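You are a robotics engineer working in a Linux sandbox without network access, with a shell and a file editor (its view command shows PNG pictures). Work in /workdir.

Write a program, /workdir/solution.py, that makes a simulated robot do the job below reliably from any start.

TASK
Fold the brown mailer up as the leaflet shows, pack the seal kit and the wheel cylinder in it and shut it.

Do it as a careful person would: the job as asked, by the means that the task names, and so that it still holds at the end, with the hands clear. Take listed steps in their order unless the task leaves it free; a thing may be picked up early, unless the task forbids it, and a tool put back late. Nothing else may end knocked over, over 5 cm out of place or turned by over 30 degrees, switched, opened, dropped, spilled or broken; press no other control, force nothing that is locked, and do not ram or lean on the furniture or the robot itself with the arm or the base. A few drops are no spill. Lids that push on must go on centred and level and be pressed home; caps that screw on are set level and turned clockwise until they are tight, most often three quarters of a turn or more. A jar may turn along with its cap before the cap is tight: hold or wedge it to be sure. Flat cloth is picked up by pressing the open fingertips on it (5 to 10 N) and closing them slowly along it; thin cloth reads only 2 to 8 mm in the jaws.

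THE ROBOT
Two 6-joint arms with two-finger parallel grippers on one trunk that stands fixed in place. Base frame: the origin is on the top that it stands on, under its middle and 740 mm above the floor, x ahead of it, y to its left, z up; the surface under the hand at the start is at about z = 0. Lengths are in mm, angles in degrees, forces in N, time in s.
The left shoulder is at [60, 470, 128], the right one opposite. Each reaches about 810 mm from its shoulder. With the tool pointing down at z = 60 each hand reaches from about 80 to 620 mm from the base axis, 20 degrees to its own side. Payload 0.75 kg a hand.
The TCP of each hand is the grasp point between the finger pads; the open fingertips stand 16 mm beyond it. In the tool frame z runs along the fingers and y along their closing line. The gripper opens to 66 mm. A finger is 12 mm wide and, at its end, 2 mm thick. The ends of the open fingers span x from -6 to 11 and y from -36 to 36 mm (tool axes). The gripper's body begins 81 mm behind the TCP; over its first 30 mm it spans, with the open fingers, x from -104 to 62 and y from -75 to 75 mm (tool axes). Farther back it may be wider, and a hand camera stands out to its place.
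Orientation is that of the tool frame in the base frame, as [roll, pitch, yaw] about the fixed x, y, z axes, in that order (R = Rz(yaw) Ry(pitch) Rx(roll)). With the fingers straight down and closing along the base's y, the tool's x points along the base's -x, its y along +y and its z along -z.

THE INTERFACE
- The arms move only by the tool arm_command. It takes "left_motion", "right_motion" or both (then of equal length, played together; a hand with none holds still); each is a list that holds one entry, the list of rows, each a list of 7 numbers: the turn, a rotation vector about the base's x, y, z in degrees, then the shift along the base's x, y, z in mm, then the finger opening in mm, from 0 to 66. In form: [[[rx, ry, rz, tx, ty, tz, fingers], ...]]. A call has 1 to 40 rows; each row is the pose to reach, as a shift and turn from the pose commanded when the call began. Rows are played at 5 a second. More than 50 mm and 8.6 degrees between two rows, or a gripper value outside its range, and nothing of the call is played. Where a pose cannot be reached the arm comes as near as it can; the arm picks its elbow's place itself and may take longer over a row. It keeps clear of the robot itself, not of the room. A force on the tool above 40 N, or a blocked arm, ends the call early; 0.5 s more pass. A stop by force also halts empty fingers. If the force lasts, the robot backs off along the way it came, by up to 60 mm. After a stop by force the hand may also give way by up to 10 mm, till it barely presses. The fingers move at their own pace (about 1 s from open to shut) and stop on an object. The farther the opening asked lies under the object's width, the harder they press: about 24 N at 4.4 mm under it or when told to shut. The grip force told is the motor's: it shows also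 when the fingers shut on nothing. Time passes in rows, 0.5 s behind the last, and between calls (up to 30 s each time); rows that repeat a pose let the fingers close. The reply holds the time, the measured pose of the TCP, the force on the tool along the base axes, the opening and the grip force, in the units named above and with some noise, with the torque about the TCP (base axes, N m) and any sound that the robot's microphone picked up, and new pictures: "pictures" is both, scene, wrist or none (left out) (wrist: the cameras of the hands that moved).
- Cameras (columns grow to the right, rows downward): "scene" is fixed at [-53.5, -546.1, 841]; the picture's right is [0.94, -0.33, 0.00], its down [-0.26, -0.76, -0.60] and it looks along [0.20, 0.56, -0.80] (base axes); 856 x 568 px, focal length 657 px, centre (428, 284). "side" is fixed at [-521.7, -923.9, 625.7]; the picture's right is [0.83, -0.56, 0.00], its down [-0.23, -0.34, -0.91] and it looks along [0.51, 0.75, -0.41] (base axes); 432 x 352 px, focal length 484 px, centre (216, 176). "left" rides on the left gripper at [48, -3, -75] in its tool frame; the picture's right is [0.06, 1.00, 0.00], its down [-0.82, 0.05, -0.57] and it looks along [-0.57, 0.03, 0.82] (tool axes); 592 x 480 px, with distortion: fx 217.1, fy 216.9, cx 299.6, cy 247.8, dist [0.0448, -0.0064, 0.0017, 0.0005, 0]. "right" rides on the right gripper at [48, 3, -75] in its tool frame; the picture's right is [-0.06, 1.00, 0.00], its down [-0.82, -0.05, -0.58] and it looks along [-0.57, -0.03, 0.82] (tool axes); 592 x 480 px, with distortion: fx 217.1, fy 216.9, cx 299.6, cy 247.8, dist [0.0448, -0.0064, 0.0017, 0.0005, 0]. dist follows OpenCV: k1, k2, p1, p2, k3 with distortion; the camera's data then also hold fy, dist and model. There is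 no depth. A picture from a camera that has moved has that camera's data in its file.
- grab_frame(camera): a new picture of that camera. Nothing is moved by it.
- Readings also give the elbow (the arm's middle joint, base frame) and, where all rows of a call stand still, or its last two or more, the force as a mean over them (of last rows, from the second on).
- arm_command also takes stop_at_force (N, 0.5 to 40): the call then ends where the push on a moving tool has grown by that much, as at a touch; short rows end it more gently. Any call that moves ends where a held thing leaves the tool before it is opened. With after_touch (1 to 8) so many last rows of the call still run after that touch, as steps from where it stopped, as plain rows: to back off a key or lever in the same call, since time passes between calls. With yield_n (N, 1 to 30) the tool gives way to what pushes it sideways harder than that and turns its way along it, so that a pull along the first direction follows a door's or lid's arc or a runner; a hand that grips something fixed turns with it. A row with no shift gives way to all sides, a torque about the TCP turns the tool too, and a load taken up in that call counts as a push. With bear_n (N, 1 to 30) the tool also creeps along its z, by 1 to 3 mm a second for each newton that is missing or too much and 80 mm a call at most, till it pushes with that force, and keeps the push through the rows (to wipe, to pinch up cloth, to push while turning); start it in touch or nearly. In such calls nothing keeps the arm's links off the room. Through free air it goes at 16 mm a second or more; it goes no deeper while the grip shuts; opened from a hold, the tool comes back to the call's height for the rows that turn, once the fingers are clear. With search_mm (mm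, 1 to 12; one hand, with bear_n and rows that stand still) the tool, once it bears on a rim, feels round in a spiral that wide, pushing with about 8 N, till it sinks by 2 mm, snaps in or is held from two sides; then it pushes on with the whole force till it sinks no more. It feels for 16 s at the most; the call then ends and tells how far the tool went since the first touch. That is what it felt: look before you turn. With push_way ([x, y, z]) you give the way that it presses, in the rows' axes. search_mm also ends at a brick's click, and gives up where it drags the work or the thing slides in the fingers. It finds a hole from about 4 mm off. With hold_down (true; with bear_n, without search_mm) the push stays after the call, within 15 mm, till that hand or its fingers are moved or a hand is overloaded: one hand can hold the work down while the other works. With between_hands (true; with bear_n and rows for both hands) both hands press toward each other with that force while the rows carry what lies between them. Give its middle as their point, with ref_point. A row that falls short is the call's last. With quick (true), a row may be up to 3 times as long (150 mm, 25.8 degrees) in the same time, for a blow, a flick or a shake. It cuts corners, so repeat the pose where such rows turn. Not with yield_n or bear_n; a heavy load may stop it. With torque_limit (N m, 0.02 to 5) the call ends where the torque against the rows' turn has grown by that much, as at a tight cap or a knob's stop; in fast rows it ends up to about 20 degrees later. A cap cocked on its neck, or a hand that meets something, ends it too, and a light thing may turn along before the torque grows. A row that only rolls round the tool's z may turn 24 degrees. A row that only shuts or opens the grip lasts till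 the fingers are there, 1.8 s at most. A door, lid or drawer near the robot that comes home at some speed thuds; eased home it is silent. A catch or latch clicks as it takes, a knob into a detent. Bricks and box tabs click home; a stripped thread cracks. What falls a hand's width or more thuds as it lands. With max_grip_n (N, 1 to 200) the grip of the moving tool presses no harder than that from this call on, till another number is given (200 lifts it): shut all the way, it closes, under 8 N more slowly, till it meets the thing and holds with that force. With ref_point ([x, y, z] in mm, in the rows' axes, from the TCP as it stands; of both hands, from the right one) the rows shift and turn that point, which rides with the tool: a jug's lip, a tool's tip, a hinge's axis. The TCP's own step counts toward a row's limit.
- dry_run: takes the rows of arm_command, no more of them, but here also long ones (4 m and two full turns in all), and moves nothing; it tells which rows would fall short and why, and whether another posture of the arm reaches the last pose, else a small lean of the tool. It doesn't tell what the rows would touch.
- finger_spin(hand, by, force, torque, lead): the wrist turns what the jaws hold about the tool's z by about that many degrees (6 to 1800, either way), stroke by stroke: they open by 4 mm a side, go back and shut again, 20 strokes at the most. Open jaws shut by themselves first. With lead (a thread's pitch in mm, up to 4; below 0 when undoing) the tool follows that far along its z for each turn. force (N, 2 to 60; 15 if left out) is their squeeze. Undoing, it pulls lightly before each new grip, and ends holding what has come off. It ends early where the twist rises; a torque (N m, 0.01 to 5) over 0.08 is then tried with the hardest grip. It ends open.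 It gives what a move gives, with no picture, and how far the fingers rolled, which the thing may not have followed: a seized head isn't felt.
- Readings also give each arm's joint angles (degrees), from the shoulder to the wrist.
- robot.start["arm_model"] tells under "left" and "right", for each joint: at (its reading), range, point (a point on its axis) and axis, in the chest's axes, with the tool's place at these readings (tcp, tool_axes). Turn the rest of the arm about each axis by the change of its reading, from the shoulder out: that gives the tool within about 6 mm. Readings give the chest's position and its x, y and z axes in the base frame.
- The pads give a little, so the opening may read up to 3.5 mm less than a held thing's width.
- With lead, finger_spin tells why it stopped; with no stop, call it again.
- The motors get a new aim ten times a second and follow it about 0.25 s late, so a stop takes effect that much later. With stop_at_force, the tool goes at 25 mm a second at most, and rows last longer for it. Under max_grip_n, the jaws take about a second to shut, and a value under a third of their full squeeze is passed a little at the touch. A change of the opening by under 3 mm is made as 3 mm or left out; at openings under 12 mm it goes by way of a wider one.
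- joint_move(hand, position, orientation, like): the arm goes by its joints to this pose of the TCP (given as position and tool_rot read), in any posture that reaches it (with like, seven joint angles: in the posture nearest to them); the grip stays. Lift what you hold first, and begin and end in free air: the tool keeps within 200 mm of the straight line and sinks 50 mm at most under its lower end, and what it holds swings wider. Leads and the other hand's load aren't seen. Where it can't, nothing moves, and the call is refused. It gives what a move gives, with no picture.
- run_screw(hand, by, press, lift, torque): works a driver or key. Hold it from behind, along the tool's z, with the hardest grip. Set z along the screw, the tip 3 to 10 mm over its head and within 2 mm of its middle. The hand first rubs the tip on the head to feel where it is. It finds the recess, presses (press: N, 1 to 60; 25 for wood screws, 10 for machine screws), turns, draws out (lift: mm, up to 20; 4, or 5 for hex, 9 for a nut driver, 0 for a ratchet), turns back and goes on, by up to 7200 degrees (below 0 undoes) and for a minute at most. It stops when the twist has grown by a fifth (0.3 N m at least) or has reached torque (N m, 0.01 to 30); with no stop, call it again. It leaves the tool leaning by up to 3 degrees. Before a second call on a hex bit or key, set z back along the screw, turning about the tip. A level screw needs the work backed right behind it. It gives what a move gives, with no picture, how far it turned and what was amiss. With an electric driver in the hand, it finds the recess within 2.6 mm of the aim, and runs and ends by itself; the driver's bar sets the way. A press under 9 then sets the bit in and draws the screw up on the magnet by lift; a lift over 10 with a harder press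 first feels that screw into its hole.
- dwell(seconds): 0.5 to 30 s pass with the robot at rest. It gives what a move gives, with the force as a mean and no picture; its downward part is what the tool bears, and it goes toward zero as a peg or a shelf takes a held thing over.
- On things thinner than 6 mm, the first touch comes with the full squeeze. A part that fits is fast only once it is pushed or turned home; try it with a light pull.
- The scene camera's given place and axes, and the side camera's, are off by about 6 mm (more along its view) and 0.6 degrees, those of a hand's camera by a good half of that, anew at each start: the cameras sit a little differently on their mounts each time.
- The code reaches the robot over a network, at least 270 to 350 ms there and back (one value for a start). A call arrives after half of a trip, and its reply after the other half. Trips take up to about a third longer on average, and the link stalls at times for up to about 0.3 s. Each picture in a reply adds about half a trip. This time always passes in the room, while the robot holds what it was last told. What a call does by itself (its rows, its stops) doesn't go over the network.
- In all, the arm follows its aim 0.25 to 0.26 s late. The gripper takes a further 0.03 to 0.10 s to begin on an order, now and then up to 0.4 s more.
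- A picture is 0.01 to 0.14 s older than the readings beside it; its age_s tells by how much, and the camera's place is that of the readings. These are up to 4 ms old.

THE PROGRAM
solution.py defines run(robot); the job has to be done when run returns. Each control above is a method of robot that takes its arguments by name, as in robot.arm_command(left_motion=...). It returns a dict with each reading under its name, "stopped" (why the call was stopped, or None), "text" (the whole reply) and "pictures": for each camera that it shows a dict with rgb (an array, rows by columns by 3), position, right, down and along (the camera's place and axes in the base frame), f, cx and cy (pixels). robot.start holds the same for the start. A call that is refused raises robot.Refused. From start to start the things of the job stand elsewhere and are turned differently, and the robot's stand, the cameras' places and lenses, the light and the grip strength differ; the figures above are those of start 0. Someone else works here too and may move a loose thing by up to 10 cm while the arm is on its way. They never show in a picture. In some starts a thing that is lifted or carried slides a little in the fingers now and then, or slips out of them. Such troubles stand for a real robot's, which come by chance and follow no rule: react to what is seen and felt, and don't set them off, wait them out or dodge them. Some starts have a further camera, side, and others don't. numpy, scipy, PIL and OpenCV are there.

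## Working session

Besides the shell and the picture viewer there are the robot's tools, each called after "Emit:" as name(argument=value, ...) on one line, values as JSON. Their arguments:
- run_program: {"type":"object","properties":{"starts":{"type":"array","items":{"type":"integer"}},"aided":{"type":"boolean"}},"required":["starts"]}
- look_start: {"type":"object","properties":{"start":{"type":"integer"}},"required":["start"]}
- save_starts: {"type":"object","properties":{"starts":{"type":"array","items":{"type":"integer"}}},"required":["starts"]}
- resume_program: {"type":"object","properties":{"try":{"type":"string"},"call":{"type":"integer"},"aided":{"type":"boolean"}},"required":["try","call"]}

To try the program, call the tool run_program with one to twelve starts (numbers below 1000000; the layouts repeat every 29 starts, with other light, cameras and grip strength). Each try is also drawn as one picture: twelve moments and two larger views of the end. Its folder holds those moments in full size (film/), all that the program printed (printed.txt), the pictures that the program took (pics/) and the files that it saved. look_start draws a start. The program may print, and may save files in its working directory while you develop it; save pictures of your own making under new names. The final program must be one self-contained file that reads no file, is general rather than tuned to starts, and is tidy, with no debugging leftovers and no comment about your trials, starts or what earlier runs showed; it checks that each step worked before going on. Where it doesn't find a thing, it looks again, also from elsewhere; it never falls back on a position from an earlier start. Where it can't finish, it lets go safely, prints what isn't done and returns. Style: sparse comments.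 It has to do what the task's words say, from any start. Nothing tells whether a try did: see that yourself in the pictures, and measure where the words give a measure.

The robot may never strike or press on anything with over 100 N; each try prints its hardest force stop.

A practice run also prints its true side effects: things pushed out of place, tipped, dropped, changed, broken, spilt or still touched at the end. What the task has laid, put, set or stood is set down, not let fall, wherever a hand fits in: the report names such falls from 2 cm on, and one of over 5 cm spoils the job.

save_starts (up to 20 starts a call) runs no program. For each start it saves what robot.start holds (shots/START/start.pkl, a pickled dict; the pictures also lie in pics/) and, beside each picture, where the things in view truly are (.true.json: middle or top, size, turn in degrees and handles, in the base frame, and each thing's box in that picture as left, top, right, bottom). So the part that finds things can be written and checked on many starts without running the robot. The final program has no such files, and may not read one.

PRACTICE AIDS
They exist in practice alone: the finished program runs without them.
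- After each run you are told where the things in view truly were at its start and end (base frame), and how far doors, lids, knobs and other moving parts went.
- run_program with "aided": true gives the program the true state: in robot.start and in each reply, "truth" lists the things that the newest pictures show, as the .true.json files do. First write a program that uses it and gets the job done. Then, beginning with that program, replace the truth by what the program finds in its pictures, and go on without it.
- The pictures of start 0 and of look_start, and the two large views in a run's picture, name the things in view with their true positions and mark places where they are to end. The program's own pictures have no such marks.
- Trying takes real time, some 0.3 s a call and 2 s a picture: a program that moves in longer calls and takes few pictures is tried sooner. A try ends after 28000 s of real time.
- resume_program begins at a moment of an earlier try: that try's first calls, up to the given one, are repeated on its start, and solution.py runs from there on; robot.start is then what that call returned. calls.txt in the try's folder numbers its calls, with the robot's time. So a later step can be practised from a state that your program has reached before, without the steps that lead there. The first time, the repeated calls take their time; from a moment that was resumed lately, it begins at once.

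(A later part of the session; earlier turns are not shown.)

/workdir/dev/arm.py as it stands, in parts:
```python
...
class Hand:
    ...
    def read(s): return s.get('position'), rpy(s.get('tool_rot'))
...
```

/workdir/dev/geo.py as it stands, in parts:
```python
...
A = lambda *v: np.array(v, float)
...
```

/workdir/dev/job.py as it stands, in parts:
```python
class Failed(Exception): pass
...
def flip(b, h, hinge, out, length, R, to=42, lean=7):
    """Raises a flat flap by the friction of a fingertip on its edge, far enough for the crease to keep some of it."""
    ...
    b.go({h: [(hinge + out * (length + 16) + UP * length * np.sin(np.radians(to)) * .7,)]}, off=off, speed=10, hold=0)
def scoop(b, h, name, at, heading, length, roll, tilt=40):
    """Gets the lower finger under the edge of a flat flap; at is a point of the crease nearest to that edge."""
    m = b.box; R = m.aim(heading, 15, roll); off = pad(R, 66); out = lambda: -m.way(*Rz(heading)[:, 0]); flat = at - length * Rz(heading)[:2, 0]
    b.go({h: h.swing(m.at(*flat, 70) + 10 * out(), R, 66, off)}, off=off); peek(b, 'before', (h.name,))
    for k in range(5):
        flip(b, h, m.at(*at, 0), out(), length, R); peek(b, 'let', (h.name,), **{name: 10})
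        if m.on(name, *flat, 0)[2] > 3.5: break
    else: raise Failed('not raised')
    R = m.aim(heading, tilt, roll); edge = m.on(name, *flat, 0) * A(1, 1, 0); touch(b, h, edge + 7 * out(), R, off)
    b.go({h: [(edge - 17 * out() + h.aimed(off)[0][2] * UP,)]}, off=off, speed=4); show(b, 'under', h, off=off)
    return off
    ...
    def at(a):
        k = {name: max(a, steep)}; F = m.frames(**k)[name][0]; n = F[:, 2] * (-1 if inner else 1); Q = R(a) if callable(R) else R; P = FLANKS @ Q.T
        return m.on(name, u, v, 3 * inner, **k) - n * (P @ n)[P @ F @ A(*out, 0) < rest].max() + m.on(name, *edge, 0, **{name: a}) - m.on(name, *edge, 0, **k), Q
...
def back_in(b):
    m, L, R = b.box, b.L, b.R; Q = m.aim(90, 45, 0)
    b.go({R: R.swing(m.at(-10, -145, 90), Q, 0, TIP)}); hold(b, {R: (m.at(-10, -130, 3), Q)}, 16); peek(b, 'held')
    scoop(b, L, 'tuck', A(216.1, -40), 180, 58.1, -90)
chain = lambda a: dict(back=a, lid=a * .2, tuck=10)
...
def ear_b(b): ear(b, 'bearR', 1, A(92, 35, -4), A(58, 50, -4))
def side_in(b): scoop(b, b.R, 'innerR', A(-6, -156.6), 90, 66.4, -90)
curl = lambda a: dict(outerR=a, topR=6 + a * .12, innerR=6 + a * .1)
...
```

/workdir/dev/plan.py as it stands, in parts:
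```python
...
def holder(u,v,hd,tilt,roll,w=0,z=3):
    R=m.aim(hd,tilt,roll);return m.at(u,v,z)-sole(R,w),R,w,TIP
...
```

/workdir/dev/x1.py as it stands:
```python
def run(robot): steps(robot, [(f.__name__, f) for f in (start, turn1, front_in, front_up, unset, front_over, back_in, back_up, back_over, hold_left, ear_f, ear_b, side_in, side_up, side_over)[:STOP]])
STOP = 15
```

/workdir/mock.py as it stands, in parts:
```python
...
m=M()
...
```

```bash
cd /workdir && cat dev/geo.py dev/box.py dev/arm.py dev/dbg.py dev/chk.py
```

```text
import numpy as np, cv2
from scipy.spatial.transform import Rotation as Rot
from scipy.optimize import least_squares
A = lambda *v: np.array(v, float)
def unit(v):
    v = np.asarray(v, float); return v / np.linalg.norm(v)
def rpy(v): return Rot.from_euler('xyz', v, degrees=True).as_matrix()
def rotv(v): return cv2.Rodrigues(np.radians(np.asarray(v, float)))[0]
def logr(R): return Rot.from_matrix(R).as_rotvec(degrees=True)
def Rz(a): return rotv([0, 0, a])
class Cam:
    def __init__(s, c):
        U, _, V = np.linalg.svd(np.array([c['right'], c['down'], c['along']], float).T)
        s.R, s.p = U @ V, np.array(c['position'], float)
        s.f = A(c['f'], c.get('fy', c['f'])); s.c = A(c['cx'], c['cy']); s.d = np.array(c.get('dist', [0] * 5), float)
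        s.rgb = np.asarray(c['rgb']); s.img = s.rgb.astype(np.float32)
    def pix(s, Q):
        z = np.maximum(Q[..., 2], 1.); x, y = Q[..., 0] / z, Q[..., 1] / z
        r2 = np.minimum(x * x + y * y, 4.); k1, k2, p1, p2, k3 = s.d
        k = 1 + r2 * (k1 + r2 * (k2 + r2 * k3))
        return np.stack([x * k + 2 * p1 * x * y + p2 * (r2 + 2 * x * x), y * k + p1 * (r2 + 2 * y * y) + 2 * p2 * x * y], -1) * s.f + s.c
    def proj(s, P, R=None, p=None):
        return s.pix((P - (s.p if p is None else p)) @ (s.R if R is None else R))
    def sample(s, q, img=None):
        q = q.astype(np.float32)
        return cv2.remap(s.img if img is None else img, q[..., 0], q[..., 1], cv2.INTER_LINEAR, borderValue=0)
HALF = [(-106, 0), (-106.8, 4), (-109, 7.4), (-112.5, 9.7), (-116.6, 10.5), (-116.6, 85), (-114.8, 85), (-113, 106.3), (-98.4, 132.3), (-58, 132.3), None,
        (-52.9, 136), (-52.9, 153.2), (-48.7, 153.2), (-48.7, 160), (-45.7, 223), (-12, 223), None, (12, 223), (45.7, 223), (48.7, 160), (48.7, 153.2), (52.9, 153.2), (52.9, 136), None,
        (58, 132.3), (98.4, 132.3), (113, 106.3), (113.5, 98), None, (124.5, 97.7), (131.8, 108.4), (141, 118), (150.7, 126), (160.3, 132.8), (189.5, 132.9), (209, 77), None,
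        (218, 72.6), (255, 72.4), (263, 70), (268.5, 65.6), (272.3, 60), (274.2, 52), (274.2, 0)]
def outline(half=HALF, step=4.):
    P, N, I = [], [], []
    for i, (a, b) in enumerate(zip(half, half[1:])):
        if a is None or b is None: continue
        a, b = A(*a), A(*b); L = np.linalg.norm(b - a)
        if L < 3.6: continue
        t = (b - a) / L; n = max(1, int((L - 3) / step))
        for k in range(n):
            q = a + t * (L / 2 + (k - (n - 1) / 2) * step)
            for sg in (1, -1):
                P.append((q[0], q[1] * sg, 3)); N.append((-t[1], t[0] * sg, 0)); I.append(i)
    return np.array(P), np.array(N), np.array(I)
OUT_P, OUT_N, OUT_I = outline()
def edge_search(cam, q, n, reach, feat):
    ts = np.arange(-reach - 3, reach + 3.01, .5)
    v = cam.sample(q[:, None] + n[:, None] * ts[None, :, None], feat)
    g = v[:, :-2] - v[:, 2:]
    g = cv2.GaussianBlur(g, (0, 0), 1., sigmaY=.01)
    inner = np.minimum(v[:, 0:-10], v[:, 2:-8]); outer = np.maximum(v[:, 10:], v[:, 8:-2])
    gg = g[:, 4:-4] * (1 - .3 * np.abs(ts[5:-5]) / reach) * (inner > .55) * (outer > .17)
    k = gg.argmax(1); r = np.arange(len(q))
    a, b, c = g[r, k + 3], g[r, k + 4], g[r, k + 5]
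    d = ts[k + 5] + .5 * np.clip(.5 * (a - c) / np.minimum(a - 2 * b + c, -1e-6), -1, 1)
    return d, gg[r, k] > .035
def fit_flat(cam, R, p, reaches=(24, 16, 10, 6, 4, 3)):
    """Camera pose (R, p) in the blank's frame."""
    h, w = cam.img.shape[:2]
    red = cv2.GaussianBlur(cam.img[..., 0] * .7 + cam.img[..., 1] * .3, (0, 0), .6)
    g = np.stack(np.meshgrid(np.arange(-90, 240, 15.), np.arange(-60, 61, 15.), [3.]), -1).reshape(1, -1, 3)
    v = cam.sample(cam.proj(g, R, p), red); feat = red / np.percentile(v[v > 0], 70)
    for reach in reaches:
        q = cam.proj(OUT_P, R, p); T = np.cross(OUT_N, A(0, 0, 1))
        t = cam.proj(OUT_P + T, R, p) - q; n = np.c_[t[:, 1], -t[:, 0]]; n /= np.linalg.norm(n, axis=1)[:, None]
        n *= np.sign(((cam.proj(OUT_P + OUT_N, R, p) - q) * n).sum(1))[:, None]
        d, ok = edge_search(cam, q, n, reach, feat)
        ok &= (q > 6).all(1) & (q < (w - 6, h - 6)).all(1) & (((OUT_P - p) @ R)[:, 2] > 20)
        tgt = ((q * n).sum(1) + d)[ok]; R0, p0 = R, p
        f = lambda x: np.r_[(cam.proj(OUT_P[ok], rotv(x[3:]) @ R0, p0 + x[:3]) * n[ok]).sum(1) - tgt, x[:3] / 30, x[3:] / 8]
        s = least_squares(f, np.zeros(6), loss='cauchy', f_scale=reach / 6, max_nfev=15)
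        R, p = rotv(s.x[3:]) @ R0, p0 + s.x[:3]
    res = s.fun[:-6]
    return R, p, dict(ok=ok, res=res, n=n, q=q, d=d, good=int((np.abs(res) < 1).sum()), rms=np.sqrt(np.mean(np.minimum(res ** 2, 1))), H=s.jac.T @ s.jac)
def mirrored(half): return half + [(u, -v) for u, v in half[::-1] if v]
def panels():
    """name: (parent, point on the crease, way in which the flat panel points, outline)"""
    P = dict(base=(None, (0, 0), (1, 0), mirrored([(-51.5, 88.2), (51.5, 88.2)])),
             front=('base', (-51.5, 0), (-1, 0), mirrored([(-116.6, 85), (-51.5, 85)])),
             back=('base', (51.5, 0), (1, 0), mirrored([(51.5, 85), (116.5, 85)])),
             lid=('back', (116.5, 0), (1, 0), mirrored([(116.5, 77), (216.1, 77)])),
             tuck=('lid', (216.1, 0), (1, 0), mirrored([(216.1, 72.6), (255, 72.4), (263, 70), (268.5, 65.6), (272.3, 60), (274.2, 52)])))
    ear = [(54.5, 85), (58, 132.3), (98.4, 132.3), (113, 106.3), (114.8, 85)]
    wing = [(120, 77), (124.5, 97.7), (131.8, 108.4), (141, 118), (150.7, 126), (160.3, 132.8), (189.5, 132.9), (209, 77)]
    band = lambda w0, v0, w1, v1: [(-w0, v0), (-w1, v1), (w1, v1), (w0, v0)]
    for s, n in ((1, 'L'), (-1, 'R')):
        for name, parent, v, poly in (('fear', 'front', 85, [(-u, v) for u, v in ear]), ('bear', 'back', 85, ear), ('wing', 'lid', 77, wing),
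                                      ('outer', 'base', 88.2, band(52.9, 88.2, 52.9, 153.2)), ('top', 'outer' + n, 153.2, band(48.7, 153.2, 48.7, 160)),
                                      ('inner', 'top' + n, 160, band(48.7, 160, 45.7, 223))):
            P[name + n] = (parent, (0, s * v), (0, s), [(u, s * v) for u, v in poly])
    return P
PANELS = panels()
class Mailer:
    """Pose and crease angles. Its frame: origin under the middle of the floor, u toward the lid, v to the left."""
    def __init__(s):
        s.p, s.yaw, s.angle = np.zeros(3), 0., dict.fromkeys(PANELS, 0.)
    def at(s, *p): return s.p + Rz(s.yaw) @ A(*p)
    def way(s, *p): return Rz(s.yaw) @ A(*p)
    def local(s, p): return (p - s.p) @ Rz(s.yaw)
    def aim(s, heading, tilt, roll=0): return aim(heading + s.yaw, tilt, roll)
    def frames(s, **angle):
        F = {}
        for name, (parent, at, out, _) in PANELS.items():
            if parent is None: F[name] = Rz(s.yaw), s.p; continue
            R, t = F[parent]; h = A(*at, 1.5); Q = rotv(A(out[1], -out[0], 0) * angle.get(name, s.angle[name]))
            F[name] = R @ Q, t + R @ (h - Q @ h)
        return F
    def on(s, name, u, v, z=1.5, **angle):
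        R, t = s.frames(**angle)[name]; return R @ A(u, v, z) + t
def frame(z, x):
    z = unit(z); x = unit(np.asarray(x, float) - z * np.dot(x, z))
    return np.column_stack([x, np.cross(z, x), z])
DOWN = frame([0, 0, -1], [-1, 0, 0])
def aim(heading, tilt, roll=0):
    """Fingers lean by tilt from straight down toward heading; at roll 0 they close across that heading."""
    return Rz(heading) @ rotv([0, -tilt, 0]) @ Rz(roll) @ DOWN
JOINTS = [0, 1, 3, 4, 5, 6]
TIP = A(2., 0, 16)
class Kin:
    def __init__(s, m, chest):
        s.q0 = A(*m['at'])[JOINTS]; s.range = np.array(m['range'], float)[JOINTS]
        s.axis = [unit(m['axis'][j]) for j in JOINTS]; s.point = [A(*m['point'][j]) + chest for j in JOINTS]
        s.tcp = A(*m['tcp']) + chest
        U, _, V = np.linalg.svd(np.array(m['tool_axes'], float).T); s.tool = U @ V
    def fk(s, q, full=False):
        R, t, ax, pt = np.eye(3), np.zeros(3), [], []
        for a0, p0, d in zip(s.axis, s.point, q - s.q0):
            a, p = R @ a0, R @ p0 + t; ax.append(a); pt.append(p)
            Q = rotv(a * d); R = Q @ R; t = Q @ (t - p) + p
        p, R = R @ s.tcp + t, R @ s.tool
        if not full: return p, R
        ax, pt = np.array(ax), np.array(pt)
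        return p, R, np.r_[np.radians(np.cross(ax, p - pt)).T, ax.T], pt
    def ik(s, p, R, q):
        W = A(1, 1, 1, 3, 3, 3)
        for _ in range(60):
            p1, R1, J, _ = s.fk(q, True)
            e = np.r_[p - p1, np.degrees(cv2.Rodrigues(R @ R1.T)[0].ravel())] * W
            if np.abs(e).max() < .02: break
            J = J * W[:, None]; d = np.linalg.solve(J.T @ J + np.eye(6) * .01, J.T @ e)
            q = np.clip(q + d * min(1, 15 / np.abs(d).max()), *s.range.T)
        return q, np.abs(e).max()
    def solve(s, p, R):
        """Joint angles for a pose with the wrist bent downward, or None."""
        w = p - R[:, 2] * 200 - s.point[0]; w0 = s.point[4] - s.point[0]
        q1 = s.q0[0] + s.axis[0][2] * ((np.degrees(np.arctan2(w[1], w[0]) - np.arctan2(w0[1], w0[0])) + 180) % 360 - 180)
        for q6 in (0, 120, -120):
            q, err = s.ik(p, R, A(q1, 10, 100, 0, 60, q6))
            if err < 1 and q[4] > 0 and abs(q[3]) < 150: return q
class Hand:
    def __init__(s, bot, name):
        s.bot, s.name = bot, name
        s.kin = Kin(bot.last['arm_model'][name], A(0, 0, round(bot.last['chest position'][2])))
        s.dq = np.zeros(6); s.way = np.zeros(6); s.bias = np.zeros(6)
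        s.drag = A(.22, 1., .45, .12, .18, .05); s.doubt = np.array([np.diag([.1, (.35 * f) ** 2]) for f in s.drag]); s.learnt = s.q()
        s.aim = s.q(); s.cmd = s.kin.fk(s.aim + s.lead(s.aim))
        s.grip = float(np.clip(round(s.width()), 0, 66))
    def get(s, k): return np.array(s.bot.last[s.name + '_' + k], float)
    def width(s): return float(s.get('gripper_width'))
    def read(s): return s.get('position'), rpy(s.get('tool_rot'))
    def q(s):
        q = s.get('joint angles')[JOINTS]; p, R, J, _ = s.kin.fk(q, True); J = J[:3]
        return q + J.T @ np.linalg.solve(J @ J.T + np.eye(3) * .3, s.get('position') - p)
    def true(s): return s.kin.fk(s.q() + s.dq)
    def tip(s, off=TIP):
        p, R = s.true(); return p + R @ off
    def lead(s, q):
        """How far the command has to run ahead of each joint: sag under the arm's weight and friction."""
        r = s.stretch(q)
        return A(0, -.55 * r, -.45, 0, -.05, 0) + s.drag * s.way * A(1, .35 + .75 * r, 1, 1, 1, 1) + s.bias
    def stretch(s, q):
        pt = s.kin.fk(q, True)[3]; return np.linalg.norm(pt[4, :2] - pt[0, :2]) / 450
    def learn(s):
        """Takes what the joints still lack, at rest in free air, into the estimates of sag and friction."""
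        q = s.q(); miss = s.aim - q; moved = np.abs(q - s.learnt).max()
        for j, w in enumerate(s.way * A(1, .35 + .75 * s.stretch(q), 1, 1, 1, 1)):
            P = s.doubt[j] + np.diag([.02 + min(moved, 40) * .002, .0005]); H = A(1, w); K = P @ H / (H @ P @ H)
            s.bias[j] += K[0] * miss[j]; s.drag[j] = np.clip(s.drag[j] + K[1] * miss[j], 0, 2); s.doubt[j] = P - np.outer(K, H @ P)
        s.aim = s.learnt = q
    def rebase(s):
        s.cmd = s.read(); s.aim = s.q(); s.way = np.zeros(6); s.bias = np.zeros(6)
    def aimed(s, off=TIP):
        p, R = s.kin.fk(s.aim + s.dq); return p + R @ off, R
    def rows(s, way, speed, turn, off):
        p, R = s.aimed(off); q = s.aim + s.dq; g = s.grip; out = []
        for w in way:
            w = (*w, None, None)
            p1 = p if w[0] is None else np.asarray(w[0], float); R1 = R if w[1] is None else w[1]; g1 = g if w[2] is None else w[2]
            d = logr(R1 @ R.T)
            n = max(1, int(np.ceil(max(np.linalg.norm(p1 - p) / speed, np.linalg.norm(d) / turn) - 1e-3)))
            for k in range(1, n + 1):
                Rk = rotv(d * k / n) @ R; pk = p + (p1 - p) * k / n
                q, err = s.kin.ik(pk - Rk @ off, Rk, q)
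                if err > 1: raise ValueError('unreachable %s %s %s' % (s.name, pk, q))
                out.append((q - s.dq, g + (g1 - g) * k / n))
            p, R, g = p1, R1, g1
        return out
    def swing(s, p, R, grip, off, speed=40, turn=7.):
        """Rows to a pose far off: the point goes straight, the wrist turns the way its joints allow."""
        q0, q1 = s.aim + s.dq, s.kin.solve(p - R @ off, R); p0 = s.aimed(off)[0]
        if q1 is None: raise ValueError('unreachable %s %s' % (s.name, p))
        Rs = [s.kin.fk(q0 + (q1 - q0) * t)[1] for t in np.linspace(0, 1, 9)]
        return [(p0 + (p - p0) * k / 8, Rs[k], grip) for k in range(1, 9)] if abs(q1 - q0)[3:].max() > 60 else [(p, R, grip)]
    def play(s, rows):
        p0, R0 = s.cmd; out = []
        for q, s.grip in rows:
            s.way = np.clip(s.way + (q - s.aim) / .08, -1, 1); s.aim = q
            p, R = s.kin.fk(q + s.lead(q)); step, turn = p - s.cmd[0], logr(R @ s.cmd[1].T)
            k = 1 / max(1, np.linalg.norm(step) / 49, np.linalg.norm(turn) / 8.5)
            s.cmd = p, R = s.cmd[0] + k * step, rotv(k * turn) @ s.cmd[1]
            out.append([*map(float, logr(R @ R0.T)), *map(float, p - p0), float(s.grip)])
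        return [out]
class Bot:
    def __init__(s, robot):
        s.r = robot; s.last = robot.start; s.box = Mailer()
        s.L, s.R = Hand(s, 'left'), Hand(s, 'right')
    def call(s, name, **a):
        r = getattr(s.r, name)(**a)
        if 'left_position' in r: s.last = r
        return r
    def go(s, ways, speed=30, turn=6.5, hold=1, off=TIP, **kw):
        rows = {h: h.rows(w, speed, turn, off[h] if isinstance(off, dict) else off) for h, w in ways.items()}
        n = max(len(v) for v in rows.values()) + hold
        for v in rows.values(): v += [v[-1]] * (n - len(v))
        for i in range(0, n, 40):
            r = s.call('arm_command', **{h.name + '_motion': h.play(v[i:i + 40]) for h, v in rows.items()}, **kw)
            if r['stopped']:
                for h in rows: h.rebase()
                break
        return r
    def settle(s, goals, off=TIP, tol=1., n=3):
        for _ in range(n):
            bad = {h: [g] for h, g in goals.items() if np.linalg.norm(h.tip(off) - g[0]) > tol}
            for h in goals: h.learn()
            if not bad: break
            s.go(bad, off=off)
    def resync(s, h):
        h.cmd = p, R = h.kin.fk(h.aim + h.lead(h.aim))
        s.call('joint_move', hand=h.name, position=[*map(float, p)], orientation=[*map(float, Rot.from_matrix(R).as_euler('xyz', degrees=True))])
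import pickle, os, json
LOG = open('log.txt', 'w')
np.set_printoptions(precision=1, suppress=True, linewidth=200)
def log(*a): print(*a, file=LOG, flush=True)
MOCK = os.getcwd() == '/tmp/mock'
TRUTH, TRACE, N = {}, [], [0]
NAMES = {'front wall': 'front', 'back wall': 'back', 'lid': 'lid', 'tuck flap': 'tuck'}
for _s, _n in (('left', 'L'), ('right', 'R')):
    NAMES.update({_s + k: v + _n for k, v in ((' front ear', 'fear'), (' back ear', 'bear'), (' lid wing', 'wing'), (' outer wall', 'outer'), (' wall top', 'top'), (' inner wall', 'inner'))})
KNOWN = tuple(h + k + ':' for h in ('left_', 'right_') for k in ('position', 'tool_rot', 'force', 'torque', 'gripper_width', 'gripper_force', 'joint angles', 'elbow')) + ('time_s', 'chest', 'taken', 'stops so', 'left_mean', 'right_mean', 'left joints allow', 'right joints allow', 'left_still', 'right_still')
def take(r):
    for x in r.get('truth') or []:
        k = x['name'].replace('brown mailer ', ''); TRUTH[NAMES.get(k, k)] = x
_call, _go = Bot.call, Bot.go
def _logged(s, name, **a):
    N[0] += 1; r = _call(s, name, **a); take(r)
    for l in r.get('text', '').split('\n'):
        if l and not l.startswith(KNOWN) and name != 'grab_frame': log(N[0], '>>', l[:230])
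    return r
def _traced(s, ways, *a, **k):
    q0 = {h: h.q() for h in ways}
    r = _go(s, ways, *a, **k)
    for h in ways:
        TRACE.append(dict(n=N[0], h=h.name, q0=q0[h], q=h.q(), aim=h.aim, way=h.way, bias=h.bias, qc=h.aim + h.lead(h.aim), F=h.get('force'), M=h.get('torque'), z=h.tip()[2], stop=r['stopped']))
    if r['stopped'] and 'limit' in r['stopped']: raise Failed('stop')
    return r
Bot.call, Bot.go = _logged, _traced
def show(b, tag, *hs, off=TIP):
    m = b.box
    for h in hs or (b.L, b.R):
        log(N[0], tag, h.name[0], 'tip', m.local(h.tip(off)), 'err', (h.tip(off) - h.aimed(off)[0]) @ Rz(m.yaw), 'F', (h.get('force') @ Rz(m.yaw)).round(), 'w', h.width())
def peek(b, tag, cams=('scene',), use=True, **expect):
    TRUTH.clear(); m = b.box
    if MOCK:
        b.r.expect(b, tag, expect); return
    for c in cams:
        r = b.call('grab_frame', camera=c)
        pickle.dump((r, b.last), open('%03d_%s_%s.pkl' % (N[0], tag, c), 'wb'))
    t = TRUTH.get('brown mailer')
    log(N[0], tag, 't', b.last['time_s'], t and (t['centre'], t['yaw'] + 90, t['tilt']), ' '.join('%s=%.0f' % (k, TRUTH[k]['now']) for k in PANELS if abs(TRUTH.get(k, {}).get('now', 0)) >= 1.5))
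    if use:
        if t and t['tilt'] < 3: m.p, m.yaw = A(*t['centre'][:2], 0), t['yaw'] + 90
        m.angle.update({k: TRUTH[k]['now'] for k in PANELS if 'now' in TRUTH.get(k, {})})
DQ0 = A(2.0, .4, -.5, -3.3, -.4, .2), A(-.2, 0, .3, -.3, .25, -4.3)
def steps(robot, todo):
    """Runs the steps; /workdir/resume.pkl (if there) is the state saved after one of them."""
    old = pickle.load(open('/workdir/resume.pkl', 'rb')) if os.path.exists('/workdir/resume.pkl') else None
    if old: robot.start.setdefault('arm_model', old['arm_model'])
    b = Bot(robot); model = robot.start['arm_model']; take(robot.start)
    if MOCK: robot.bot = b
    if old:
        for h in (b.L, b.R): vars(h).update(old[h.name])
        vars(b.box).update(old['box']); vars(b).update(old['bot']); N[0] = old['n']
        todo = todo[[n for n, _ in todo].index(old['step']) + 1:]
        if MOCK: robot.place(old)
    for name, f in todo:
        log('==', name)
        try: f(b)
        except Failed as e: log('FAILED', e); peek(b, 'failed', ('scene', 'left', 'right')); return
        st = dict(step=name, n=N[0], arm_model=model, box=vars(b.box), last={k: v for k, v in b.last.items() if k != 'pictures'},
                  bot={k: v for k, v in vars(b).items() if k not in ('r', 'last', 'box', 'L', 'R')})
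        for h in (b.L, b.R): st[h.name] = {k: v for k, v in vars(h).items() if k not in ('bot', 'kin')}
        pickle.dump(st, open('state_%s.pkl' % name, 'wb'))
"""clearance model (dev only)"""
from scipy.spatial import ConvexHull
import itertools
def boxv(x,y,z): return np.array(list(itertools.product(x,y,z)),float)
class Cvx:
    def __init__(s,name,V,step=7):
        s.name,s.V=name,np.array(V,float);H=ConvexHull(s.V);s.tri=H.simplices;s.triN=H.equations[:,:3]
        s.eq=np.unique(H.equations.round(4),axis=0);E={tuple(sorted(e)) for t in H.simplices for e in itertools.combinations(t,2)}
        s.P=np.vstack([np.linspace(s.V[a],s.V[b],2+int(np.linalg.norm(s.V[a]-s.V[b])/step)) for a,b in E]);s.c=s.V.mean(0);s.r=np.linalg.norm(s.V-s.c,axis=1).max()
def dist(a,Ta,b,Tb,far=40):
    R=Tb[0].T@Ta[0];t=Tb[0].T@(Ta[1]-Tb[1])
    if np.linalg.norm(R@a.c+t-b.c)-a.r-b.r>far: return far
    return min(((a.P@R.T+t)@b.eq[:,:3].T+b.eq[:,3]).max(1).min(),(((b.P-t)@R)@a.eq[:,:3].T+a.eq[:,3]).max(1).min(),far)
def fing(sg,lo): 
    L=[((-3,7),(0,2),16),((-9,12),(1.2,9),0)] if lo else [((-9,12),(1.2,9),0),((-22,22),(3.6,27),-36),((-28,28),(5,32),-53),((-28,28),(5,32),-75)]
    return Cvx('tip' if lo else 'finger',np.vstack([boxv(x,[sg*k for k in y],[z]) for x,y,z in L]),4)
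FING={(sg,lo):fing(sg,lo) for sg in(1,-1) for lo in(0,1)}
BODY=[Cvx('rail',boxv((-33,25),(-75,75),(-105,-75))),Cvx('cam',boxv((25,62),(-9,9),(-95,-72))),Cvx('block',boxv((-115,-55),(-22,22),(-148,-92))),
      Cvx('bracket',boxv((-60,-30),(-20,20),(-150,-115))),Cvx('body',boxv((-33,33),(-33,33),(-225,-105)))]
FORE=Cvx('forearm',boxv((-28,28),(-28,28),(0,300)),15)
ring=lambda r,c:[(c[0]+r*np.cos(a),c[1]+r*np.sin(a),c[2]) for a in np.arange(8)*np.pi/4]
FIX=[Cvx('polefoot',ring(50,(0,0,4))+ring(45,(0,0,60))+ring(30,(-5,0,100))),Cvx('pole',ring(22,(-5,0,90))+ring(22,(-100,0,650)),15)]
ARMBASE=[Cvx('armbase',ring(75,(60,y,4))+ring(65,(60,y,90))) for y in(470,-470)]
PAN={k:Cvx(k,[(u,v,z) for u,v in p[3] for z in(0,3)],5) for k,p in PANELS.items()}
I3=(np.eye(3),np.zeros(3))
def hand_parts(kin,q,w):
    p,R,_,pt=kin.fk(q,True)
    out=[(c,(R,p+R[:,1]*k[0]*w/2)) for k,c in FING.items()]+[(c,(R,p)) for c in BODY]
    return out+[(FORE,(frame(pt[2]-pt[4],[0,0,1]),pt[4]))]
def box_parts(m): return [(PAN[k],T) for k,T in m.frames().items()]
def near(X,Y,far=40): return min(((dist(a,Ta,b,Tb,far),a.name,b.name) for a,Ta in X for b,Tb in Y),default=(far,'',''))
def lowest(X): return min(((c.V@T[0].T+T[1])[:,2].min(),c.name,'table') for c,T in X)
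def leaflet(t):
    R=Rz(t['yaw']+90);return Cvx('leaflet',[R@A(u,v,z)+A(*t['centre'][:2],0) for v in(-210,210) for u,z in((-96,0),(96,0),(50,265),(60,265))],15)
def goods(T):
    a,b=A(*T['seal kit']['centre']),A(*T['wheel cylinder']['centre']);d=a-b;R=Rz(np.degrees(np.arctan2(d[1],d[0])));c=A(*(a+b)[:2]/2,0)
    return [Cvx('board',boxv((-95,95),(-80,80),(0,12))@R.T+c,15),Cvx('goods',boxv((-72,72),(-44,44),(12,39))@R.T+c,15)]
def draw(parts,az,el,ctr,size=380,W=380):
    f=Rz(az)@A(np.cos(np.radians(el)),0,-np.sin(np.radians(el)));r=Rz(az)@A(0,-1,0);d=np.cross(f,r)
    im=np.full((W*4//5,W,3),255,np.uint8);zb=np.full(im.shape[:2],1e9,np.float32);Y,X=np.mgrid[:im.shape[0],:W]
    for col,L in parts:
        for c,T in L:
            V=(c.V@T[0].T+T[1]-ctr)@np.c_[r,d,f];V[:,:2]=V[:,:2]*W/size+(W/2,W*.4)
            for t,n in zip(c.tri,c.triN@T[0].T):
                if n@f>-1e-3: continue
                m=np.zeros(im.shape[:2],np.uint8);cv2.fillConvexPoly(m,np.int32(V[t,:2]*8),1,shift=3)
                k=np.linalg.lstsq(np.c_[V[t,:2],np.ones(3)],V[t,2],rcond=None)[0];z=np.clip(k[0]*X+k[1]*Y+k[2],V[t,2].min(),V[t,2].max())
                m=(m>0)&(z<zb);zb[m]=z[m];im[m]=np.array(col)*(.6+.4*abs(n@unit([.35,.55,.75])))
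    return im
```

```bash
cd /workdir && cat dev/plan.py mock.py rs.py v.py b.sh l.sh dev/util.py; cat /tmp/o2.py | head -30
```

```text
"""stance optimiser (dev only): opt(frames(params)->list of (angles, {hand:(p,R,w,off)}), bounds)"""
import sys,pickle,json,glob,time
sys.path.insert(0,'/workdir/dev')
from util import *
for f in('geo','box','arm','chk'): exec(open(f'/workdir/dev/{f}.py').read())
exec(open('/workdir/dev/job.py').read())
ST=pickle.load(open('/workdir/shots/0/start.pkl','rb'))
KIN={h[0].upper():Kin(ST['arm_model'][h],A(0,0,128)) for h in('left','right')}
TT=[{t['name']:t for f in glob.glob(f'/workdir/shots/{k}/pics/*.true.json') for t in json.load(open(f))['things']} for k in range(29)]
class Set:
    def __init__(s,parts):
        s.P=np.vstack([c.P@T[0].T+T[1] for c,T in parts]).astype(np.float32);s.pn=np.concatenate([[c.name]*len(c.P) for c,T in parts])
        N=[c.eq[:,:3]@T[0].T for c,T in parts];s.N=np.vstack(N).astype(np.float32);s.d=np.concatenate([c.eq[:,3]-n@T[1] for n,(c,T) in zip(N,parts)]).astype(np.float32)
        s.i=np.cumsum([0]+[len(n) for n in N[:-1]]);s.names=[c.name for c,T in parts];s.lo,s.hi=s.P.min(0)-40,s.P.max(0)+40
def half(a,b):
    k=((a.P>b.lo)&(a.P<b.hi)).all(1)
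    if not k.any(): return 40,'',''
    D=np.maximum.reduceat(b.N@a.P[k].T+b.d[:,None],b.i,0);j,i=np.unravel_index(D.argmin(),D.shape)
    return float(D[j,i]),a.pn[k][i],b.names[j]
def gap(a,b):
    y=half(b,a);return min(half(a,b),(y[0],y[2],y[1]))
FIXS=Set([(c,I3) for c in FIX+ARMBASE])
def room(skip=(22,),only=None):
    L=[t for k,t in enumerate(TT) if k not in skip and(only is None or k in only)]
    return Set([(leaflet(t['box leaflet']),I3) for t in L if 'box leaflet' in t]),Set([(c,I3) for t in L for c in goods(t)])
LEAF,GOODS=room()
m=Mailer();m.p,m.yaw=A(140,138,0),40.
WARM={}
def score(k,angles,poses,skip=('base',),goods=True):
    m.angle.update(dict.fromkeys(PANELS,0.));m.angle.update(angles);out={};H={}
    B=Set([x for x in box_parts(m) if x[0].name not in skip])
    for h,(p,R,w,off) in poses.items():
        kin=KIN[h];p=p-R@off;q,e=kin.ik(p,R,WARM[k,h]) if (k,h) in WARM else (None,9)
        if e>1 or q[4]<0: q=kin.solve(p,R)
        if q is None: return {h+'reach':(-60-np.linalg.norm(p-R[:,2]*200-kin.point[1])/20,'','')}
        WARM[k,h]=q;X=hand_parts(kin,q,w);H[h]=Set(X);Y=Set([x for x in X if x[0].name not in('tip','finger')]);Fi=Set([x for x in X if x[0].name=='finger'])
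        pt=kin.fk(q,True)[3]
        out[h+'wp']=(min(q[4]-8,124-q[4]+12),'','');out[h+'roll']=(175-max(abs(q[5]),abs(q[3]))+5,'','');out[h+'elbow']=(min(q[2]-15,172-q[2]+10),'','')
        out[h+'fix']=(lambda g:(g[0]-8,*g[1:]))(gap(H[h],FIXS));out[h+'box']=gap(Y,B);g=gap(Fi,B);out[h+'fbox']=(g[0]+14,*g[1:]);out[h+'low']=(Y.P[:,2].min(),'','')
        out[h+'leaf']=half(Y,LEAF)
        if goods: out[h+'goods']=half(Y,GOODS)
    if len(H)>1: out['hh']=(lambda g:(g[0]-6,*g[1:]))(gap(H['L'],H['R']))
    return out
def opt(frames,bounds,secs=40,x0=None,seed=0,cap=25,**kw):
    names=list(bounds);lo,hi=np.array([bounds[n] for n in names],float).T;rng=np.random.default_rng(seed)
    def ev(x):
        return {(k,n):v for k,f in enumerate(frames(**dict(zip(names,x)))) for n,v in score(k,*f,**kw).items()}
    def cost(x): return np.log(np.exp(-np.minimum([v[0] for v in ev(x).values()],cap)/3).sum())*3
    t=time.time();P=[]
    if x0: P.append((cost(x:=np.array(x0,float)),x))
    while time.time()-t<secs*.3: x=rng.uniform(lo,hi);P.append((cost(x),x))
    P=sorted(P,key=lambda a:a[0])[:4];n=0
    while time.time()-t<secs:
        f=(time.time()-t)/secs;i=n%(len(P) if f<.7 else 1);n+=1
        x=np.clip(P[i][1]+rng.normal(size=len(lo))*(hi-lo)*.2*(1.1-f)*(rng.random(len(lo))<.5),lo,hi);c=cost(x)
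        if c<P[i][0]: P[i]=c,x
        if f>.65: P.sort(key=lambda a:a[0])
    for c,x in P[:2 if secs else 1]:
        print('%.0f'%-c,' '.join('%s=%.0f'%a for a in zip(names,x)),'|',' '.join('%d%s:%.0f(%s/%s)'%(*k,*v) for k,v in sorted(ev(x).items(),key=lambda a:a[1][0])[:6]))
    return dict(zip(names,P[0][1]))
def view(frames,x,az=(0,70),el=35,ks=None):
    ims=[]
    for k,(angles,poses) in enumerate(frames(**x)):
        if ks and k not in ks: continue
        score(k,angles,poses);P=[(col,hand_parts(KIN[h],WARM[k,h],poses[h][2])) for h,col in(('L',(120,150,255)),('R',(120,230,140))) if h in poses]
        ims+=[draw([((235,190,130),box_parts(m)),*P,((200,200,200),[(c,I3) for c in FIX])],m.yaw+a,el,m.at(20,0,80),520) for a in az]
    save(grid(ims,min(4,len(ims))))
def holder(u,v,hd,tilt,roll,w=0,z=3):
    R=m.aim(hd,tilt,roll);return m.at(u,v,z)-sole(R,w),R,w,TIP
def pusher(name,spot,angles,R,w=0):
    n=m.frames(**angles)[name][0][:,2];off=pad(R,w) if w else TIP
    return m.on(name,*spot,0,**angles)-n*nose(R,n),R,w,off
#!/usr/bin/env python3
"""mock.py START [draw az el tag...]: run solution.py on ideal kinematics; reports reach and clearances per call"""
import sys,os,pickle,json,glob,numpy as np
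sys.path.insert(0,'/workdir/dev');import util
s=int(sys.argv[1]);os.makedirs('/tmp/mock',exist_ok=True);os.chdir('/tmp/mock');ARG=sys.argv[2:]
exec(compile(open('/workdir/solution.py').read(),'solution.py','exec'));exec(open('/workdir/dev/chk.py').read())
st=pickle.load(open(f'/workdir/shots/{s}/start.pkl','rb'))
TT=[{t['name']:t for f in glob.glob(f'/workdir/shots/{k}/pics/*.true.json') for t in json.load(open(f))['things']} for k in range(29)];T=TT[s]
ROOM=[(c,I3) for t in ([T] if os.environ.get('OWN') else TT) for c in([leaflet(t['box leaflet'])] if 'box leaflet' in t else [])+goods(t)]
IMS=[]
class M:
    class Refused(Exception):pass
    def __init__(s):
        s.start=dict(st,truth=list(T.values()));s.s={k:v for k,v in s.start.items() if k not in('pictures','text')};s.worst={};s.first=True
        s.k={h:Kin(st['arm_model'][h],A(0,0,128)) for h in('left','right')};s.q={h:s.k[h].q0 for h in s.k};s.hist={h:[] for h in s.k};s.w={h:66 for h in s.k}
    def place(s,old):
        s.first=False
        for h in s.k: s.k[h]=Kin(old['arm_model'][h],A(0,0,128));s.q[h]=s.k[h].ik(*old[h]['cmd'],old[h]['aim'])[0];s.w[h]=old[h]['grip'];s.qa=None
        s.s=s.bot.last=old['last']
    def parts(s):
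        return {h:hand_parts(s.k[h],s.q[h]-H.lead(s.q[h])+H.dq,s.w[h]) for h,H in(('left',s.bot.L),('right',s.bot.R))}
    def note(s,k,d):
        if d[0]<s.worst.get(k,(99,))[0]: s.worst[k]=d
    def check(s,moved):
        P=s.parts();s.note('hh',near(P['left'],P['right']))
        import inspect
        if any(f.function=='travel' for f in inspect.stack(0)):
            for h in moved: s.note(h[0]+'way',near(P[h],box_parts(s.bot.box)))
        for h in moved:
            X=[x for x in P[h] if x[0].name!='tip'];s.note(h[0]+'wp',(abs(s.q[h][4])-10,'',''));s.note(h[0]+'fix',near(P[h],[(c,I3) for c in FIX+ARMBASE]));s.note(h[0]+'low',lowest([x for x in X if x[0].name!='finger']));s.note(h[0]+'room',near(X[2:],ROOM,25))
    def expect(s,b,tag,e):
        m=b.box
        if s.first: t=T['brown mailer'];m.p,m.yaw=A(*t['centre'][:2],0),t['yaw']+90;s.first=False
        if 'pose' in e: x,y,m.yaw=e.pop('pose');m.p=A(x,y,0)
        m.angle.update(e);P=s.parts();B=box_parts(m)
        for h in P: s.note(h[0]+'box',near([x for x in P[h] if x[0].name!='tip'],[x for x in B if x[0].name!='base']))
        print(tag,' '.join('%s:%.0f(%s/%s)'%(k,*d) for k,d in s.worst.items() if d[0]<(25 if k=='hh' or 'fix' in k else 12)));s.worst={}
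        if ARG and any(a in tag for a in ARG[3:]):
            for az in ARG[1].split(','):
                im=draw([((235,190,130),B),((120,150,255),P['left']),((120,230,140),P['right']),((200,200,200),[(c,I3) for c in FIX])],m.yaw+float(az),float(ARG[2]),m.at(20,0,80),520);cv2.putText(im,tag,(3,14),0,.5,(255,0,0));IMS.append(im)
    def arm_command(s,**a):
        hs=[h for h in s.k if h+'_motion' in a];P0={h:s.k[h].fk(s.q[h]) for h in hs};PP=dict(P0)
        for i in range(len(a[hs[0]+'_motion'][0])):
            big=0
            for h in hs:
                r=a[h+'_motion'][0][i];p,R=P0[h][0]+r[3:6],rotv(r[:3])@P0[h][1];pp,RR=PP[h];PP[h]=p,R;big+=np.linalg.norm(p-pp)+np.linalg.norm(logr(R@RR.T))
                assert np.linalg.norm(p-pp)<50 and np.linalg.norm(logr(R@RR.T))<8.6,('row too long',h,p-pp,logr(R@RR.T))
                s.q[h],e=s.k[h].ik(p,R,s.q[h]);s.hist[h].append(s.q[h]);s.w[h]=r[6]
            if big>3: s.check(hs)
        s.s=dict(s.s,stopped=None)
        for h in hs:
            q=np.zeros(7);q[JOINTS]=qa=s.q[h]-getattr(s.bot,h[0].upper()).lead(s.q[h]);p,R=s.k[h].fk(qa)
            s.s.update({h+'_position':p,h+'_tool_rot':Rot.from_matrix(R).as_euler('xyz',degrees=True),h+'_joint angles':q,h+'_gripper_width':s.w[h]})
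        return s.s
    def dwell(s,**a): return s.s
    joint_move=dwell
    def grab_frame(s,camera): return dict(truth=s.start['truth'],pictures={})
m=M()
try: run(m);print('mock ok')
except Exception as e:
    import traceback;tb=traceback.extract_tb(e.__traceback__);L=open('/workdir/solution.py').read().split('\n');print('FAIL',repr(e),[(t.name,t.lineno,L[t.lineno-1].strip()[:90] if 'solution' in t.filename else '') for t in tb[3:6]])
for h,v in m.hist.items():
    if len(v)>1:print(h,np.min(v,0).round(),np.max(v,0).round(),'maxstep',np.abs(np.diff(v,axis=0)).max(0).round())
if IMS: util.save(util.grid(IMS,min(4,len(IMS))))
#!/usr/bin/env python3
"""rs.py RUNNO STEP: arm a resume from the state saved after STEP (no args: disarm)"""
import sys,os,glob,pickle,shutil
if len(sys.argv)<2:
    if os.path.exists('/workdir/resume.pkl'): os.remove('/workdir/resume.pkl')
else:
    d=glob.glob('/workdir/runs/%03d*'%int(sys.argv[1]))[0];shutil.copy(f'{d}/state_{sys.argv[2]}.pkl','/workdir/resume.pkl')
    print('try',os.path.basename(d),'call',pickle.load(open('/workdir/resume.pkl','rb'))['n'])
#!/usr/bin/env python3
"""v.py [run] pattern... : montage of saved pkl pictures of a run (default newest)"""
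import sys,os; sys.path.insert(0,'/workdir/dev')
from util import *
a=sys.argv[1:]
runs=sorted(glob.glob('/workdir/runs/*'),key=os.path.getmtime)
run=runs[-1]
if a and a[0].startswith('@'): run=sorted(glob.glob('/workdir/runs/'+a.pop(0)[1:]+'*'))[0]
W=420;n=3
while a and a[0][:2] in('w=','n='):
    k=a.pop(0)
    if k[0]=='w':W=int(k[2:])
    else:n=int(k[2:])
fs=[f for p in a for f in sorted(glob.glob(f'{run}/[0-9]*{p}*.pkl'))]
ims=[]
for f in fs:
    r,last=pickle.load(open(f,'rb'))
    for k,c in r['pictures'].items():
        im=c['rgb']
        if k in('scene','side'):
            m=[t for t in r.get('truth') or [] if t['name']=='brown mailer']
            ctr=np.array(m[0]['centre'] if m else [200,100,0.])+[20,0,50]
            q=proj(c,[ctr])[0];s=230*c['f']/np.linalg.norm(ctr-c['position'])
            M=np.array([[W/2/s,0,W/2-q[0]*W/2/s],[0,W/2/s,W*.405-q[1]*W/2/s]])
            im=cv2.warpAffine(im,M,(W,int(W*.81)),flags=cv2.INTER_CUBIC)
        else: im=cv2.resize(im[::-1,::-1],(W,int(W*.81)),interpolation=cv2.INTER_AREA)
        im=np.ascontiguousarray(im);cv2.putText(im,os.path.basename(f)[:-4],(3,14),0,.5,(255,0,0),1);ims.append(im)
save(grid(ims,min(n,len(ims))))
#!/bin/bash
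cd /workdir; cat dev/geo.py dev/box.py dev/arm.py dev/dbg.py "$@" > solution.py; python3 -m py_compile solution.py
#!/bin/bash
cat $(ls -td /workdir/runs/*/ | head -1)log.txt
import pickle, numpy as np, cv2, json, glob
from PIL import Image
from scipy.spatial.transform import Rotation as Rot
np.set_printoptions(precision=1, suppress=True, linewidth=200)
def camK(c):
    K=np.array([[c['f'],0,c['cx']],[0,c.get('fy',c['f']),c['cy']],[0,0,1.]]);return K,np.array(c.get('dist',[0]*5),float)
def camRt(c):
    R=np.array([c['right'],c['down'],c['along']],float);U,_,V=np.linalg.svd(R);return U@V,np.array(c['position'],float)
def proj(c,P,R=None,p=None):
    K,d=camK(c)
    if R is None:R,p=camRt(c)
    return cv2.projectPoints(((np.asarray(P,float)-p)@R.T).reshape(-1,1,3),np.zeros(3),np.zeros(3),K,d)[0].reshape(-1,2)
def save(a,f='/tmp/v.png',k=1):
    if k!=1:a=cv2.resize(a,None,fx=k,fy=k,interpolation=cv2.INTER_CUBIC if k>1 else cv2.INTER_AREA)
    Image.fromarray(a).save(f)
def grid(ims,n):
    ims=list(ims)
    h=max(i.shape[0] for i in ims);w=max(i.shape[1] for i in ims)
    ims=[np.pad(i,((0,h-i.shape[0]),(0,w-i.shape[1]),(0,0))) for i in ims]
    while len(ims)%n: ims.append(ims[0]*0)
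    return np.vstack([np.hstack(ims[i:i+n]) for i in range(0,len(ims),n)])
exec(open('/workdir/dev/plan.py').read())
W=dict(front=75,back=79,bearL=-5)
def ear(name,e,a,Q,**k):
    m.angle.update(dict.fromkeys(PANELS,0.));m.angle.update(W)
    p,Q=face(m,name,85*e,-117,Q,steep=50)(a);return dict(W,**{name:a},**k),(p,Q,0,TIP)
def side(lead,tilt,w,roll,**k):
    Q=m.aim(90,tilt,roll);off=TIP+A(0,w/2,0)*np.sign(Q[:,1]@m.way(0,1,0))
    return dict(W,fearR=88,bearR=88,**k),(m.at(-6,*lead),Q,w,off)
if sys.argv[1]=='h':
  def F(u,v,hd,tilt,roll):
    L=holder(u,v,hd,tilt,roll)
    fr=[side((-38,70),30,66,90,outerR=90,topR=45,innerR=45),side((-61,27),8,29,90,outerR=90,topR=75,innerR=75),side((-79,21),0,11,90,outerR=90,topR=90,innerR=90),ear('fearR',-1,140,m.aim(85,28,180)),ear('bearR',1,140,m.aim(64,48,150))]
    return [(a,dict(L=L,R=r)) for a,r in fr]
  x=opt(F,dict(u=(-25,15),v=(15,50),hd=(-130,20),tilt=(0,56),roll=(-180,180)),60,seed=int(sys.argv[2]),skip=('base','fearR','bearR','outerR','topR','innerR'))
  view(F,x,az=(20,),ks=[0,2,3,4])
else:
  for name,e in(('fearR',-1),('bearR',1)):
    def F(h0,h1,t0,t1,roll):
      return [(a,dict(R=r)) for a,r in [ear(name,e,-15+155*k,m.aim(h0+(h1-h0)*k,t0+(t1-t0)*k,roll)) for k in(0,.33,.66,1)]]
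    WARM.clear();x=opt(F,dict(h0=(50,130),h1=(50,130),t0=(25,56),t1=(25,56),roll=(-180,180)),50,skip=('base',name))
```

View /workdir/start0/pics/000_scene.png

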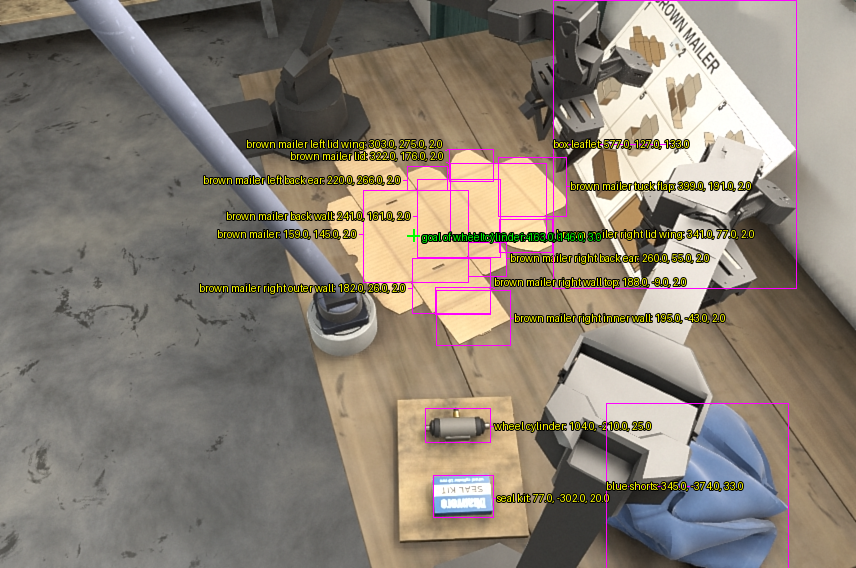

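```bash
cd /workdir
python3 - <<'E'
s=open('dev/job.py').read()
s=s.replace("def scoop(b, h, name, at, heading, length, roll, tilt=40):","def scoop(b, h, name, at, heading, length, roll, to=42, tilt=40):")
s=s.replace("flip(b, h, m.at(*at, 0), out(), length, R);","flip(b, h, m.at(*at, 0), out(), length, R, to);")
s=s.replace("scoop(b, L, 'tuck', A(216.1, -40), 180, 58.1, -90)","scoop(b, L, 'tuck', A(51.5, -40), 180, 222.7, -90, 27)")
s=s.replace("scoop(b, b.R, 'innerR', A(-6, -156.6), 90, 66.4, -90)","scoop(b, b.R, 'innerR', A(-6, -88.2), 90, 134.8, -90, 32)")
open('dev/job.py','w').write(s)
E
./b.sh dev/job.py dev/x1.py && OWN=1 ./mock.py 0 2>&1 | tail -40
```

```text
held rbox:11(finger/outerR)
before rbox:11(finger/outerR)
flip rbox:11(finger/outerR)
let rbox:11(finger/outerR)
up lbox:7(finger/tuck) rbox:11(finger/outerR)
free rbox:11(finger/outerR)
ready lroom:10(block/leaflet) rbox:11(finger/outerR)
up lbox:3(finger/tuck) rbox:11(finger/outerR)
down lbox:5(cam/wingR) rbox:11(finger/outerR)
swing144 hh:15(rail/rail) rbox:7(finger/bearR)
free hh:20(rail/rail) rbox:11(finger/outerR)
held 
ready 
over rbox:0(finger/fearR)
free 
ready 
over rwp:7(/) rbox:1(finger/fearR)
free rwp:11(/)
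before 
flip 
let 
up 
free 
ready rway:11(tip/innerR)
push rbox:1(finger/innerR)
roll50 rbox:9(finger/innerR)
roll90 rbox:9(cam/lid)
roll120 rbox:7(finger/outerR)
roll150 hh:25(rail/rail) rbox:2(finger/outerR)
roll172 hh:21(rail/rail) rbox:2(finger/outerR)
pinch hh:20(rail/rail) rbox:-6(finger/innerR)
open rbox:7(finger/innerR)
mock ok
left [ 14. -20.  87. -50.  36. -76.] [103.  30. 143.  55. 103. 161.] maxstep [ 4.  5.  9.  9.  8. 12.]
right [  50.    6.   61.    1.   17. -154.] [ 80.  45. 118.  77.  77. 121.] maxstep [3. 6. 4. 9. 4. 9.]
```

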